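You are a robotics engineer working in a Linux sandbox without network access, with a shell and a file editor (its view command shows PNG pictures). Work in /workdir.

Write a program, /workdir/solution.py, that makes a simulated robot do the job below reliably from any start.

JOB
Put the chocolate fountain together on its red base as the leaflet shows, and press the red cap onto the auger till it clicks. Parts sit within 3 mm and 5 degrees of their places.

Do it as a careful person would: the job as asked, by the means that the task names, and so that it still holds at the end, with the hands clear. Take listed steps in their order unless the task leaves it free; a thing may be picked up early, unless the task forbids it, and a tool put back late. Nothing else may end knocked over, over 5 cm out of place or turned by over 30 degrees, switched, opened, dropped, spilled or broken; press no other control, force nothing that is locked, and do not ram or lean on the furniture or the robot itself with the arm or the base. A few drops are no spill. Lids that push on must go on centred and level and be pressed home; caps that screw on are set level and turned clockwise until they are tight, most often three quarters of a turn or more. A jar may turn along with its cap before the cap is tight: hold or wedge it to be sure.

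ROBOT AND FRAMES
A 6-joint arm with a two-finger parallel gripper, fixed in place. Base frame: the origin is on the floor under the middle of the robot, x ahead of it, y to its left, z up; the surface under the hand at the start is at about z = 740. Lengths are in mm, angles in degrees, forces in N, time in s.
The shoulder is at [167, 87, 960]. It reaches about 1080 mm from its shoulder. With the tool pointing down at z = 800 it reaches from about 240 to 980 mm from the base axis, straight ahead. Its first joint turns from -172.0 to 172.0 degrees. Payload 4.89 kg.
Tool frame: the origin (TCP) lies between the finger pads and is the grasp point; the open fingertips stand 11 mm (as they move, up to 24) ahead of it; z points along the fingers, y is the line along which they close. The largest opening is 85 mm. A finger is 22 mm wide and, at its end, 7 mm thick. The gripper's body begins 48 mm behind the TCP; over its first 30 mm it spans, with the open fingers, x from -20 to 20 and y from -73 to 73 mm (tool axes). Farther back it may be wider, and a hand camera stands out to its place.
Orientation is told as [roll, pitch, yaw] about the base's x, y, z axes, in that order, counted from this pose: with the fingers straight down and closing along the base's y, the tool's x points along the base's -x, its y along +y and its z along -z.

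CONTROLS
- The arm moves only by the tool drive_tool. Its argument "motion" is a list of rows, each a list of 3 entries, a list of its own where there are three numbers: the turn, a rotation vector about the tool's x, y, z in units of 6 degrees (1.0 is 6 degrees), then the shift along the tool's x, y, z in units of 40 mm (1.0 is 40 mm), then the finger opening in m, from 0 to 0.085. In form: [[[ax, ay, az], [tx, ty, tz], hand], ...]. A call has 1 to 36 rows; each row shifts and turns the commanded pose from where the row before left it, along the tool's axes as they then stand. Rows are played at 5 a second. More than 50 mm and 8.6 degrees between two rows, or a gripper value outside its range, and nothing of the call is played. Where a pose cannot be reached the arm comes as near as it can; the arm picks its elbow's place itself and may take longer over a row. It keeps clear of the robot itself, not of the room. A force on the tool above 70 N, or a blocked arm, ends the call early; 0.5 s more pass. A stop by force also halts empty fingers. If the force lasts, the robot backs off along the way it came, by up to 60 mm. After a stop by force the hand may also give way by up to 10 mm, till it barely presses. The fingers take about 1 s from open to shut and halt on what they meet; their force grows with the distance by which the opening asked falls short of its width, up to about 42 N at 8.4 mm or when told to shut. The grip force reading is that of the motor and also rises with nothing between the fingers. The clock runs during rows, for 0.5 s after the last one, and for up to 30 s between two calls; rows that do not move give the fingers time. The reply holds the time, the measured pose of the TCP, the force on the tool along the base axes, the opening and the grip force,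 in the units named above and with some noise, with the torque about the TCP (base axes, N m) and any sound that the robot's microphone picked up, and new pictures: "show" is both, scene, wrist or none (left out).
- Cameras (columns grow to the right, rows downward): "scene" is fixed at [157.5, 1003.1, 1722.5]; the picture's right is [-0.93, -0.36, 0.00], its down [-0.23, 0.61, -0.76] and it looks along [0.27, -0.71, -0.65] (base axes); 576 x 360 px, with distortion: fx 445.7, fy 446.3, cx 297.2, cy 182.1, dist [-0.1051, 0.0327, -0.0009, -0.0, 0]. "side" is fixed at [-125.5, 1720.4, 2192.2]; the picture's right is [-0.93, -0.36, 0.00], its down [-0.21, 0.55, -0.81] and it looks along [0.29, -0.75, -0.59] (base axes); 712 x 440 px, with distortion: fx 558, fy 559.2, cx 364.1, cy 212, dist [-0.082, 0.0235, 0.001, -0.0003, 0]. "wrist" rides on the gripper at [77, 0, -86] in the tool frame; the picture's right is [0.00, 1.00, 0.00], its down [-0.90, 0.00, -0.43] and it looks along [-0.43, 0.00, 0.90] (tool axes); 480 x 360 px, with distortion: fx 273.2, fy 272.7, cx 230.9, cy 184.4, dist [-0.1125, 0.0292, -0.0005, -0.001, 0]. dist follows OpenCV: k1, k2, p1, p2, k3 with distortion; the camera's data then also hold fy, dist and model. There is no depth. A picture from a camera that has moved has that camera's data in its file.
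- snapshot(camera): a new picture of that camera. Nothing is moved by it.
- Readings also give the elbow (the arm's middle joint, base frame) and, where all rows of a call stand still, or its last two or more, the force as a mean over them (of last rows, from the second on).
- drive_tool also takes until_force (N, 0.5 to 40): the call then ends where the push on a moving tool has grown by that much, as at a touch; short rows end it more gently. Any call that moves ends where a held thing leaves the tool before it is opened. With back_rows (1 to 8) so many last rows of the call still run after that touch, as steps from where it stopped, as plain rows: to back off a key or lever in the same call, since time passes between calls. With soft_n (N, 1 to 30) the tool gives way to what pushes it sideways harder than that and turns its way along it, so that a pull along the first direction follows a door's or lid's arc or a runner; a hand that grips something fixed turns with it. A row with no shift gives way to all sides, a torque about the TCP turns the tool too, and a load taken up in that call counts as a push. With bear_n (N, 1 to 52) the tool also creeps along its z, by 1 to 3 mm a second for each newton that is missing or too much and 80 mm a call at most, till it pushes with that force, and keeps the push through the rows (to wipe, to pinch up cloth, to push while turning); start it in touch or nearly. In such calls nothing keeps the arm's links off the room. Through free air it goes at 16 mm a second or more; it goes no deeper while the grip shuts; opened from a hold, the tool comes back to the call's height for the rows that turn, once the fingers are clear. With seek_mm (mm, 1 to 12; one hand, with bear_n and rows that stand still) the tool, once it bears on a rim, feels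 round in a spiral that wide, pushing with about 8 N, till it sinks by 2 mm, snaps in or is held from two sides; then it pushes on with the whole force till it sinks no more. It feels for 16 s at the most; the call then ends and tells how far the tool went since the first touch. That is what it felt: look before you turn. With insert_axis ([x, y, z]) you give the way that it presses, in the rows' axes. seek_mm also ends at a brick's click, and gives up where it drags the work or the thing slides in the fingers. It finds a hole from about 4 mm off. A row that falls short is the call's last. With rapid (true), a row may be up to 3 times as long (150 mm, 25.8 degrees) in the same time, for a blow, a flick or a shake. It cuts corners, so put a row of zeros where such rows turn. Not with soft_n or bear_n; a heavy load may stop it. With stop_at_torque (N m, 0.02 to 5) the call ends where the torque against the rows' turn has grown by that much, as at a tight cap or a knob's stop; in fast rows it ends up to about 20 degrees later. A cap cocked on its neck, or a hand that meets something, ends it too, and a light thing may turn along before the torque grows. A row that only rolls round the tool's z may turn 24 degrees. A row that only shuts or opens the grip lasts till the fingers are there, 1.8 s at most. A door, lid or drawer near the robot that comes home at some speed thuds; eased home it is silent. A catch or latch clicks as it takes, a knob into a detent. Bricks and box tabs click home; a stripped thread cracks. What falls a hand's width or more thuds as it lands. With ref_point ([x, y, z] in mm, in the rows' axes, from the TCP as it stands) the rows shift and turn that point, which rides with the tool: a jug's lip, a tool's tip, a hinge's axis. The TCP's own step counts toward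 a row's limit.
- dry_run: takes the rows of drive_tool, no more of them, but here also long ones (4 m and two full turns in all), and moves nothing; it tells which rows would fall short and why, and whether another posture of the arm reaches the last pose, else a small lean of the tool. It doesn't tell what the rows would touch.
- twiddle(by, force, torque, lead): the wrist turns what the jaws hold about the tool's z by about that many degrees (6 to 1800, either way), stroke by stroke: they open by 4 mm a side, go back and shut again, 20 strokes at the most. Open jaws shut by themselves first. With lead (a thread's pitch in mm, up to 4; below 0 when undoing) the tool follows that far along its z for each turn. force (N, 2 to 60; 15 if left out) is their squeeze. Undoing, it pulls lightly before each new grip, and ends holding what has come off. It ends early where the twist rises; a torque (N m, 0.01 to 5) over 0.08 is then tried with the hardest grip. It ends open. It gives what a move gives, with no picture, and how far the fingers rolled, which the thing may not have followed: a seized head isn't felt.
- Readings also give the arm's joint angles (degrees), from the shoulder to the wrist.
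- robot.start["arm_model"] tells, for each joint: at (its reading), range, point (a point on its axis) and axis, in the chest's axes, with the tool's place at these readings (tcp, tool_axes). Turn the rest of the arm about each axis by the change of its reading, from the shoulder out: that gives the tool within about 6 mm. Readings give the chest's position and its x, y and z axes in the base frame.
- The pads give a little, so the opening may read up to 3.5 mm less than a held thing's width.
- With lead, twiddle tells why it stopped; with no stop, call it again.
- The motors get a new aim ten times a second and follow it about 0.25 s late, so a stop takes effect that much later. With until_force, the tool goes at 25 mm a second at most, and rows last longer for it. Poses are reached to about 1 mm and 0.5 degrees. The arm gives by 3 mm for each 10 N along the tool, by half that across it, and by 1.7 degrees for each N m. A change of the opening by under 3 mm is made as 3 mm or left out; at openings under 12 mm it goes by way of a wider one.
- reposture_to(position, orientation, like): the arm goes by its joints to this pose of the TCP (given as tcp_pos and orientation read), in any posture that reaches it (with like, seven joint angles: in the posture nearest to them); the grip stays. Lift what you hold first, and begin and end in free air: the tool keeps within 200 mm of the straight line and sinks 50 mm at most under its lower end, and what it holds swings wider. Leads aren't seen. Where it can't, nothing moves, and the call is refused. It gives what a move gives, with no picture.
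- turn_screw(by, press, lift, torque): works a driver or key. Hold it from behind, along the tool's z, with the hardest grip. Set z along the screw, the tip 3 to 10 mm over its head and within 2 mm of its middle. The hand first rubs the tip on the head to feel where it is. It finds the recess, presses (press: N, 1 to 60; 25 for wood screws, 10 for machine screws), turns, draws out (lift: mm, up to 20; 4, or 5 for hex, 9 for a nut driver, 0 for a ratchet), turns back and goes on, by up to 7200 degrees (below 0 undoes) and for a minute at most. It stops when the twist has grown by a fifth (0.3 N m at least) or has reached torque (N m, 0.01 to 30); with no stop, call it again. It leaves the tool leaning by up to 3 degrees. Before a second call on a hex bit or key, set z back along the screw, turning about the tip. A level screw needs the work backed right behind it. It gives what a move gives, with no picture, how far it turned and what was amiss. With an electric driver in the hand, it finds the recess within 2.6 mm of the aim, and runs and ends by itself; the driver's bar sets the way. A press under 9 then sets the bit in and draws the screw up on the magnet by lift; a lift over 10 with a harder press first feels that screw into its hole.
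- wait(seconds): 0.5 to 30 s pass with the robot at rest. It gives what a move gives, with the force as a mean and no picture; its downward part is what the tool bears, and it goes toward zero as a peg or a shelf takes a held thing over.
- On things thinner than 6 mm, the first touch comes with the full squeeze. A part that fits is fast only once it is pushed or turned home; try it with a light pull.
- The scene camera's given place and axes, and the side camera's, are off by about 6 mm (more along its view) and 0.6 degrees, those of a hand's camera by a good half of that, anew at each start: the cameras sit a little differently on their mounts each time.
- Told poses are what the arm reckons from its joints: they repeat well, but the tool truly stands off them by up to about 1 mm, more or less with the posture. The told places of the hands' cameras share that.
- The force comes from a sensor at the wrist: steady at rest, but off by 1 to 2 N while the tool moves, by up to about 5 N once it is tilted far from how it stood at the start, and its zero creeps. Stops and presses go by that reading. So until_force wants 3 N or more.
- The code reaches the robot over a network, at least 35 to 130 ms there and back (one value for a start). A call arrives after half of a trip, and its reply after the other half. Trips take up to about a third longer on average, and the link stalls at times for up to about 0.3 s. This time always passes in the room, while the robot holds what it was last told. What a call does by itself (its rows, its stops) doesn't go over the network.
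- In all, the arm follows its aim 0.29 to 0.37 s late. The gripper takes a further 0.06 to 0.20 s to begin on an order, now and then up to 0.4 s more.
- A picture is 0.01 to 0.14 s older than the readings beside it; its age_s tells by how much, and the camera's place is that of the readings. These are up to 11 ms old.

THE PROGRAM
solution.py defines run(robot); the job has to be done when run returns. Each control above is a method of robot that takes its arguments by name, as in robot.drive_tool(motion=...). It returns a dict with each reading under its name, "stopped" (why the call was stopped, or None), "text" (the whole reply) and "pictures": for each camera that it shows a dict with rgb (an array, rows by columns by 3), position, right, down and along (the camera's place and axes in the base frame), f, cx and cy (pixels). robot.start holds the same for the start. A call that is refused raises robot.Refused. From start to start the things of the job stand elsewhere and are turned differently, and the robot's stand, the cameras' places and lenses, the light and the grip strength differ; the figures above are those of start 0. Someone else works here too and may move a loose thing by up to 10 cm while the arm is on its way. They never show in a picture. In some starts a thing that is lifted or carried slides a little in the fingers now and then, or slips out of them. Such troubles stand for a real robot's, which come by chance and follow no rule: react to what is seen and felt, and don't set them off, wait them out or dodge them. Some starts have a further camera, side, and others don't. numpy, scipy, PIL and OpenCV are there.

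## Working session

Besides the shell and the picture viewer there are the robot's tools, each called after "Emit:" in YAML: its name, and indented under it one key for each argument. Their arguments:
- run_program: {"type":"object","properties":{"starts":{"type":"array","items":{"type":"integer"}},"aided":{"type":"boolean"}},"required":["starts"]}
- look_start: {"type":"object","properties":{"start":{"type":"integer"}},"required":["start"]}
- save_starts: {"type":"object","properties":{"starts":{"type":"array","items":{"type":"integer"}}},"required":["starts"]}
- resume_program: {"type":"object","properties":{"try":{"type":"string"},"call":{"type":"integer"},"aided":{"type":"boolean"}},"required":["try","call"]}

Start 0 reads:
t: 0.0
tcp_pos: [434.2, -249.4, 1109.7]
orientation: [0.0, 0.0, 0.0]
force: [0.0, 0.0, 0.0]
torque: [0.0, 0.0, 0.0]
grip_width: 85.2
grasp_force: 0.0
joint angles: [-51.0, -8.4, 0.0, 102.6, 94.2, 90.0, -51.0]
elbow: [27.1, 51.8, 1380.1]
chest position: [-0.0, -0.1, 960.0]
chest axes: [[1.0, 0.0, 0.0], [0.0, 1.0, 0.0], [0.0, 0.0, 1.0]]
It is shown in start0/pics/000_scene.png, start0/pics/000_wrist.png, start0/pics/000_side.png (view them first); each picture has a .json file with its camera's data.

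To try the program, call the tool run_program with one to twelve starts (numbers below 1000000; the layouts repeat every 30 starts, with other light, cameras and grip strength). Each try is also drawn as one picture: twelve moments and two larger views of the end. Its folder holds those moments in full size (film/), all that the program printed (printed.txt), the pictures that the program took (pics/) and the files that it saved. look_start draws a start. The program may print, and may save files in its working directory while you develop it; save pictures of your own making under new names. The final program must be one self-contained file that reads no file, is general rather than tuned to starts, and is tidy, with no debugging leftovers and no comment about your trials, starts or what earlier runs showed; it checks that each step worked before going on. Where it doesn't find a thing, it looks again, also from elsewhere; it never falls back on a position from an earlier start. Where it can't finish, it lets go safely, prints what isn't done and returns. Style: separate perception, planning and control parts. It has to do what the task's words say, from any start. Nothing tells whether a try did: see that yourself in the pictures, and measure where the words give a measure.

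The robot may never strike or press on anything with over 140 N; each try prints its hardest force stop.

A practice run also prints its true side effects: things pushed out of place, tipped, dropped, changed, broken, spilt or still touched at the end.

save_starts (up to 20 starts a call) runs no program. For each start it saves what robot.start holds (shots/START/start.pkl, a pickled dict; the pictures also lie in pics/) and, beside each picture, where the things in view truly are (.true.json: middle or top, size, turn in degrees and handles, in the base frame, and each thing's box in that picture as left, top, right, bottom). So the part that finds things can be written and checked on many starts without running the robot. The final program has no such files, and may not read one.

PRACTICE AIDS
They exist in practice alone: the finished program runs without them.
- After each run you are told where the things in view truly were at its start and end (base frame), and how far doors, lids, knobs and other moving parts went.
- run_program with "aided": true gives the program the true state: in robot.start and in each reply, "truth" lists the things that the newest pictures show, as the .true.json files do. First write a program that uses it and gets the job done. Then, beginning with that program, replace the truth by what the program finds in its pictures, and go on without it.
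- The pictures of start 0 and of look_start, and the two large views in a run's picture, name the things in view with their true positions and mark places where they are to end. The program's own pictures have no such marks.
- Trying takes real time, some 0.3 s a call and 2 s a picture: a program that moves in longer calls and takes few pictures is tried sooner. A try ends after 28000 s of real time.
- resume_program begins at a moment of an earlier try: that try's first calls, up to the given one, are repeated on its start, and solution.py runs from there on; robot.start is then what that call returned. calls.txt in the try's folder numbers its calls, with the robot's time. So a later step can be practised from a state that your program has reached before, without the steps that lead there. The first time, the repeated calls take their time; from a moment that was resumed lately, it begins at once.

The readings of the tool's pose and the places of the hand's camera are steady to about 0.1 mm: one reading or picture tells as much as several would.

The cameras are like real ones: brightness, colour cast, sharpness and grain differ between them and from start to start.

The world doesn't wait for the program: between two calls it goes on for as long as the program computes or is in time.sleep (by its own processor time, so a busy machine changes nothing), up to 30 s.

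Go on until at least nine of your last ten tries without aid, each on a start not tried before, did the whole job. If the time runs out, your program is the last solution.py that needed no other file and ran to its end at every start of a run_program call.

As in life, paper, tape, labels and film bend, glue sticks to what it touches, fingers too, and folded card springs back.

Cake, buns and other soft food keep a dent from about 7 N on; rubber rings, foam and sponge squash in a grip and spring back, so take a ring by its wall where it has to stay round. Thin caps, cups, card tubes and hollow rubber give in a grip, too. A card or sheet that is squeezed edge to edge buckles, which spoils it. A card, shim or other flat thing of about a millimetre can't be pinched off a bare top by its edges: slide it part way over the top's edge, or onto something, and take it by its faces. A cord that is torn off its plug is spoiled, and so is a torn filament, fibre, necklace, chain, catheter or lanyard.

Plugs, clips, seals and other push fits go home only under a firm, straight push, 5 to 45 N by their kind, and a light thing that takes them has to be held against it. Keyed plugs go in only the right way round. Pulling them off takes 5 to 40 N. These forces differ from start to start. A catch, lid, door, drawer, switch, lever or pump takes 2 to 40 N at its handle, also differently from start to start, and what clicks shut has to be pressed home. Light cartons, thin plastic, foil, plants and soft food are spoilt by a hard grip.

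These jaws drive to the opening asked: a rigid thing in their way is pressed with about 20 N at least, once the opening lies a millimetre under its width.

```bash
cd /workdir; ls -laR . | head -50; for f in start0/pics/*.json; do echo $f; cat $f; echo; done; nproc; python3 -c "import cv2, scipy, numpy; print(cv2.__version__, scipy.__version__, numpy.__version__)"
```

```text
.:
total 16
drwxr-xr-x  4 agent agent 4096 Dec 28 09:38 .
drwxr-xr-x 22 root  root  4096 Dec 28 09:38 ..
drwxr-xr-x  2 agent agent 4096 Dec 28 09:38 pics
drwxr-xr-x  3 agent agent 4096 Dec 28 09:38 start0

./pics:
total 8
drwxr-xr-x 2 agent agent 4096 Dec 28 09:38 .
drwxr-xr-x 4 agent agent 4096 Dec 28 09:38 ..

./start0:
total 12
drwxr-xr-x 3 agent agent 4096 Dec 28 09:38 .
drwxr-xr-x 4 agent agent 4096 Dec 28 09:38 ..
drwxr-xr-x 2 agent agent 4096 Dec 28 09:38 pics

./start0/pics:
total 976
drwxr-xr-x 2 agent agent   4096 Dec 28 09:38 .
drwxr-xr-x 3 agent agent   4096 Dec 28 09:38 ..
-rw-r--r-- 1 agent agent    275 Jan  1  1970 000_scene.json
-rw-r--r-- 1 agent agent 278137 Jan  1  1970 000_scene.png
-rw-r--r-- 1 agent agent    274 Jan  1  1970 000_side.json
-rw-r--r-- 1 agent agent 489660 Jan  1  1970 000_side.png
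-rw-r--r-- 1 agent agent    274 Jan  1  1970 000_wrist.json
-rw-r--r-- 1 agent agent 207948 Jan  1  1970 000_wrist.png
start0/pics/000_scene.json
{"position": [157.5, 1003.1, 1722.5], "right": [-0.9338, -0.3577, 0.0], "down": [-0.2322, 0.6061, -0.7607], "along": [0.2721, -0.7104, -0.6491], "f": 445.7, "cx": 297.2, "cy": 182.1, "fy": 446.3, "dist": [-0.1051, 0.0327, -0.0009, -0.0, 0], "model": "radial", "age_s": 0.112}
start0/pics/000_side.json
{"position": [-125.5, 1720.4, 2192.2], "right": [-0.9336, -0.3583, 0.0], "down": [-0.2116, 0.5514, -0.8069], "along": [0.2891, -0.7534, -0.5906], "f": 558.0, "cx": 364.1, "cy": 212.0, "fy": 559.2, "dist": [-0.082, 0.0235, 0.001, -0.0003, 0], "model": "radial", "age_s": 0.1}
start0/pics/000_wrist.json
{"position": [356.5, -249.5, 1196.3], "right": [0.0002, 1.0, -0.0015], "down": [0.9024, 0.0005, 0.4309], "along": [0.4309, -0.0015, -0.9024], "f": 273.2, "cx": 230.9, "cy": 184.4, "fy": 272.7, "dist": [-0.1125, 0.0292, -0.0005, -0.001, 0], "model": "radial", "age_s": 0.108}
2
4.12.0 1.16.1 2.3.5
```

View /workdir/start0/pics/000_scene.png

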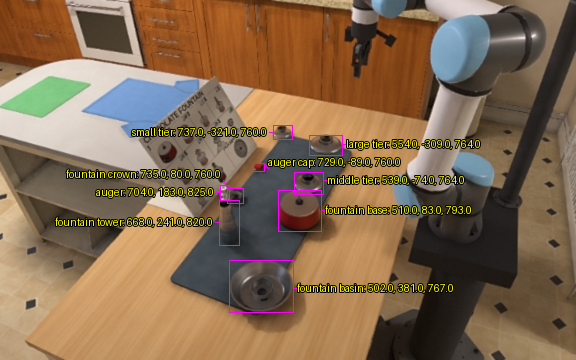

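View /workdir/start0/pics/000_wrist.png

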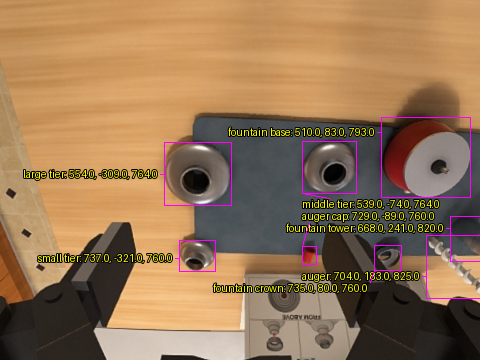

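View /workdir/start0/pics/000_side.png

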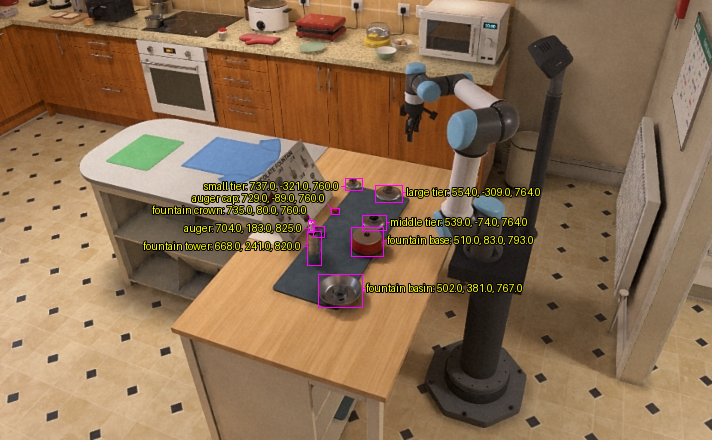

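Emit:
save_starts:
  starts: [0,1,2,3,4,5,6,7,8,9,10,11,12,13,14,15,16,17,18,19]

```text
shots/0: start.pkl, pics/000_scene.true.json, pics/000_wrist.true.json, pics/000_side.true.json
shots/1: start.pkl, pics/000_scene.true.json, pics/000_wrist.true.json, pics/000_side.true.json
shots/2: start.pkl, pics/000_scene.true.json, pics/000_wrist.true.json, pics/000_side.true.json
shots/3: start.pkl, pics/000_scene.true.json, pics/000_wrist.true.json, pics/000_side.true.json
shots/4: start.pkl, pics/000_scene.true.json, pics/000_wrist.true.json, pics/000_side.true.json
shots/5: start.pkl, pics/000_scene.true.json, pics/000_wrist.true.json, pics/000_side.true.json
shots/6: start.pkl, pics/000_scene.true.json, pics/000_wrist.true.json, pics/000_side.true.json
shots/7: start.pkl, pics/000_scene.true.json, pics/000_wrist.true.json, pics/000_side.true.json
shots/8: start.pkl, pics/000_scene.true.json, pics/000_wrist.true.json, pics/000_side.true.json
shots/9: start.pkl, pics/000_scene.true.json, pics/000_wrist.true.json, pics/000_side.true.json
shots/10: start.pkl, pics/000_scene.true.json, pics/000_wrist.true.json, pics/000_side.true.json
shots/11: start.pkl, pics/000_scene.true.json, pics/000_wrist.true.json, pics/000_side.true.json
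shots/12: start.pkl, pics/000_scene.true.json, pics/000_wrist.true.json, pics/000_side.true.json
shots/13: start.pkl, pics/000_scene.true.json, pics/000_wrist.true.json, pics/000_side.true.json
shots/14: start.pkl, pics/000_scene.true.json, pics/000_wrist.true.json, pics/000_side.true.json
shots/15: start.pkl, pics/000_scene.true.json, pics/000_wrist.true.json, pics/000_side.true.json
shots/16: start.pkl, pics/000_scene.true.json, pics/000_wrist.true.json, pics/000_side.true.json
shots/17: start.pkl, pics/000_scene.true.json, pics/000_wrist.true.json, pics/000_side.true.json
shots/18: start.pkl, pics/000_scene.true.json, pics/000_wrist.true.json, pics/000_side.true.json
shots/19: start.pkl, pics/000_scene.true.json, pics/000_wrist.true.json, pics/000_side.true.json
```

```bash
cd /workdir; ls -R shots/0; cat shots/0/pics/000_scene.true.json; echo; python3 -c "
import pickle
d=pickle.load(open('shots/0/start.pkl','rb'))
for k,v in d.items():
    if k=='pictures':
        for c,p in v.items(): print(c,{a:(b if a!='rgb' else b.shape) for a,b in p.items()})
    else: print(k,v)
"
```

```text
shots/0:
pics
start.pkl

shots/0/pics:
000_scene.json
000_scene.png
000_scene.true.json
000_side.json
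000_side.png
000_side.true.json
000_wrist.json
000_wrist.png
000_wrist.true.json
{"time_s": 0.0, "things": [{"name": "fountain base", "centre": [510.0, 83.0, 793.0], "size": [130.0, 130.0, 88.0], "yaw": 91.0, "tilt": 0, "foot_top_z": [749.0, 837.0], "box": [278, 190, 321, 231]}, {"name": "fountain basin", "centre": [502.0, 381.0, 767.0], "size": [160.0, 160.0, 36.0], "yaw": 37.0, "tilt": 0, "foot_top_z": [749.0, 785.0], "box": [229, 260, 293, 312]}, {"name": "auger", "centre": [704.0, 183.0, 825.0], "size": [24.0, 24.0, 152.0], "yaw": -92.0, "tilt": 0, "foot_top_z": [749.0, 901.0], "box": [220, 185, 229, 200]}, {"name": "fountain tower", "centre": [668.0, 241.0, 820.0], "size": [51.0, 51.0, 142.0], "yaw": -96.0, "tilt": 0, "foot_top_z": [749.0, 891.0], "box": [219, 200, 239, 245]}, {"name": "large tier", "centre": [554.0, -309.0, 764.0], "size": [120.0, 120.0, 30.0], "yaw": -13.0, "tilt": 0, "foot_top_z": [749.0, 779.0], "box": [309, 135, 342, 155]}, {"name": "middle tier", "centre": [539.0, -74.0, 764.0], "size": [98.0, 98.0, 30.0], "yaw": 101.0, "tilt": 0, "foot_top_z": [749.0, 779.0], "box": [294, 172, 323, 194]}, {"name": "small tier", "centre": [737.0, -321.0, 760.0], "size": [76.0, 76.0, 30.0], "yaw": -131.0, "tilt": 8, "foot_top_z": [740.0, 781.0], "box": [273, 125, 292, 139]}, {"name": "fountain crown", "centre": [735.0, 80.0, 760.0], "size": [54.0, 54.0, 22.0], "yaw": 97.0, "tilt": 0, "foot_top_z": [749.0, 771.0], "box": [227, 188, 243, 203]}, {"name": "auger cap", "centre": [729.0, -89.0, 760.0], "size": [22.0, 22.0, 28.0], "yaw": -10.0, "tilt": 90, "foot_top_z": [749.0, 771.0], "box": [253, 163, 264, 171]}]}
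stopped None
text t: 0.0
tcp_pos: [434.2, -249.4, 1109.7]
orientation: [0.0, 0.0, 0.0]
force: [0.0, 0.0, 0.0]
torque: [0.0, 0.0, 0.0]
grip_width: 85.2
grasp_force: 0.0
joint angles: [-51.0, -8.4, 0.0, 102.6, 94.2, 90.0, -51.0]
elbow: [27.1, 51.8, 1380.1]
chest position: [-0.0, -0.1, 960.0]
chest axes: [[1.0, 0.0, 0.0], [0.0, 1.0, 0.0], [0.0, 0.0, 1.0]]
t 0.0
tcp_pos [434.2, -249.4, 1109.7]
orientation [0.0, 0.0, 0.0]
force [0.0, 0.0, 0.0]
torque [0.0, 0.0, 0.0]
grip_width 85.2
grasp_force 0.0
joint angles [-51.0, -8.4, 0.0, 102.6, 94.2, 90.0, -51.0]
elbow [27.1, 51.8, 1380.1]
chest position [-0.0, -0.1, 960.0]
chest axes [[1.0, 0.0, 0.0], [0.0, 1.0, 0.0], [0.0, 0.0, 1.0]]
scene {'position': array([ 157.5, 1003.1, 1722.5]), 'right': array([-0.9338, -0.3577,  0.    ]), 'down': array([-0.2322,  0.6061, -0.7607]), 'along': array([ 0.2721, -0.7104, -0.6491]), 'f': 445.7, 'cx': 297.2, 'cy': 182.1, 'fy': 446.3, 'dist': array([-0.1051,  0.0327, -0.0009, -0.    ,  0.    ]), 'model': 'radial', 'age_s': 0.112, 'rgb': (360, 576, 3)}
wrist {'position': array([ 356.5, -249.5, 1196.3]), 'right': array([ 2.0e-04,  1.0e+00, -1.5e-03]), 'down': array([9.024e-01, 5.000e-04, 4.309e-01]), 'along': array([ 0.4309, -0.0015, -0.9024]), 'f': 273.2, 'cx': 230.9, 'cy': 184.4, 'fy': 272.7, 'dist': array([-0.1125,  0.0292, -0.0005, -0.001 ,  0.    ]), 'model': 'radial', 'age_s': 0.108, 'rgb': (360, 480, 3)}
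side {'position': array([-125.5, 1720.4, 2192.2]), 'right': array([-0.9336, -0.3583,  0.    ]), 'down': array([-0.2116,  0.5514, -0.8069]), 'along': array([ 0.2891, -0.7534, -0.5906]), 'f': 558.0, 'cx': 364.1, 'cy': 212.0, 'fy': 559.2, 'dist': array([-0.082 ,  0.0235,  0.001 , -0.0003,  0.    ]), 'model': 'radial', 'age_s': 0.1, 'rgb': (440, 712, 3)}
arm_model {'at': [-51.02, -8.37, 0.0, 102.58, 94.24, 90.0, -51.02], 'range': [[-170.0, 170.0], [-95.0, 112.0], [0.0, 0.0], [2.0, 164.0], [-66.0, 273.0], [-170.0, 170.0], [-175.0, 175.0]], 'point': [[60.0, 0.0, 0.0], [167.3, 86.8, 0.0], [167.3, 86.8, 0.0], [26.5, 52.5, 420.5], [272.5, -251.4, 391.7], [371.2, -171.5, 391.7], [434.1, -249.3, 291.7]], 'axis': [[0.0, 0.0, 1.0], [0.7774, 0.629, 0.0], [0.0, 0.0, 0.0], [0.7774, 0.629, 0.0], [-0.7774, -0.629, 0.0], [-0.629, 0.7774, -0.0005], [0.0004, -0.0004, -1.0]], 'slides': [False, False, False, False, False, False, False], 'tcp': [434.2, -249.4, 149.7], 'tool_axes': [[-1.0, 0.0, -0.0004], [0.0, 1.0, -0.0004], [0.0004, -0.0004, -1.0]]}
```

Emit:
save_starts:
  starts: [20,21,22,23,24,25,26,27,28,29,30,31,60,61]

```text
shots/20: start.pkl, pics/000_scene.true.json, pics/000_wrist.true.json, pics/000_side.true.json
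shots/21: start.pkl, pics/000_scene.true.json, pics/000_wrist.true.json, pics/000_side.true.json
shots/22: start.pkl, pics/000_scene.true.json, pics/000_wrist.true.json, pics/000_side.true.json
shots/23: start.pkl, pics/000_scene.true.json, pics/000_wrist.true.json, pics/000_side.true.json
shots/24: start.pkl, pics/000_scene.true.json, pics/000_wrist.true.json, pics/000_side.true.json
shots/25: start.pkl, pics/000_scene.true.json, pics/000_wrist.true.json, pics/000_side.true.json
shots/26: start.pkl, pics/000_scene.true.json, pics/000_wrist.true.json, pics/000_side.true.json
shots/27: start.pkl, pics/000_scene.true.json, pics/000_wrist.true.json, pics/000_side.true.json
shots/28: start.pkl, pics/000_scene.true.json, pics/000_wrist.true.json, pics/000_side.true.json
shots/29: start.pkl, pics/000_scene.true.json, pics/000_wrist.true.json, pics/000_side.true.json
shots/30: start.pkl, pics/000_scene.true.json, pics/000_wrist.true.json, pics/000_side.true.json
shots/31: start.pkl, pics/000_scene.true.json, pics/000_wrist.true.json, pics/000_side.true.json
shots/60: start.pkl, pics/000_scene.true.json, pics/000_wrist.true.json, pics/000_side.true.json
shots/61: start.pkl, pics/000_scene.true.json, pics/000_wrist.true.json, pics/000_side.true.json
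```

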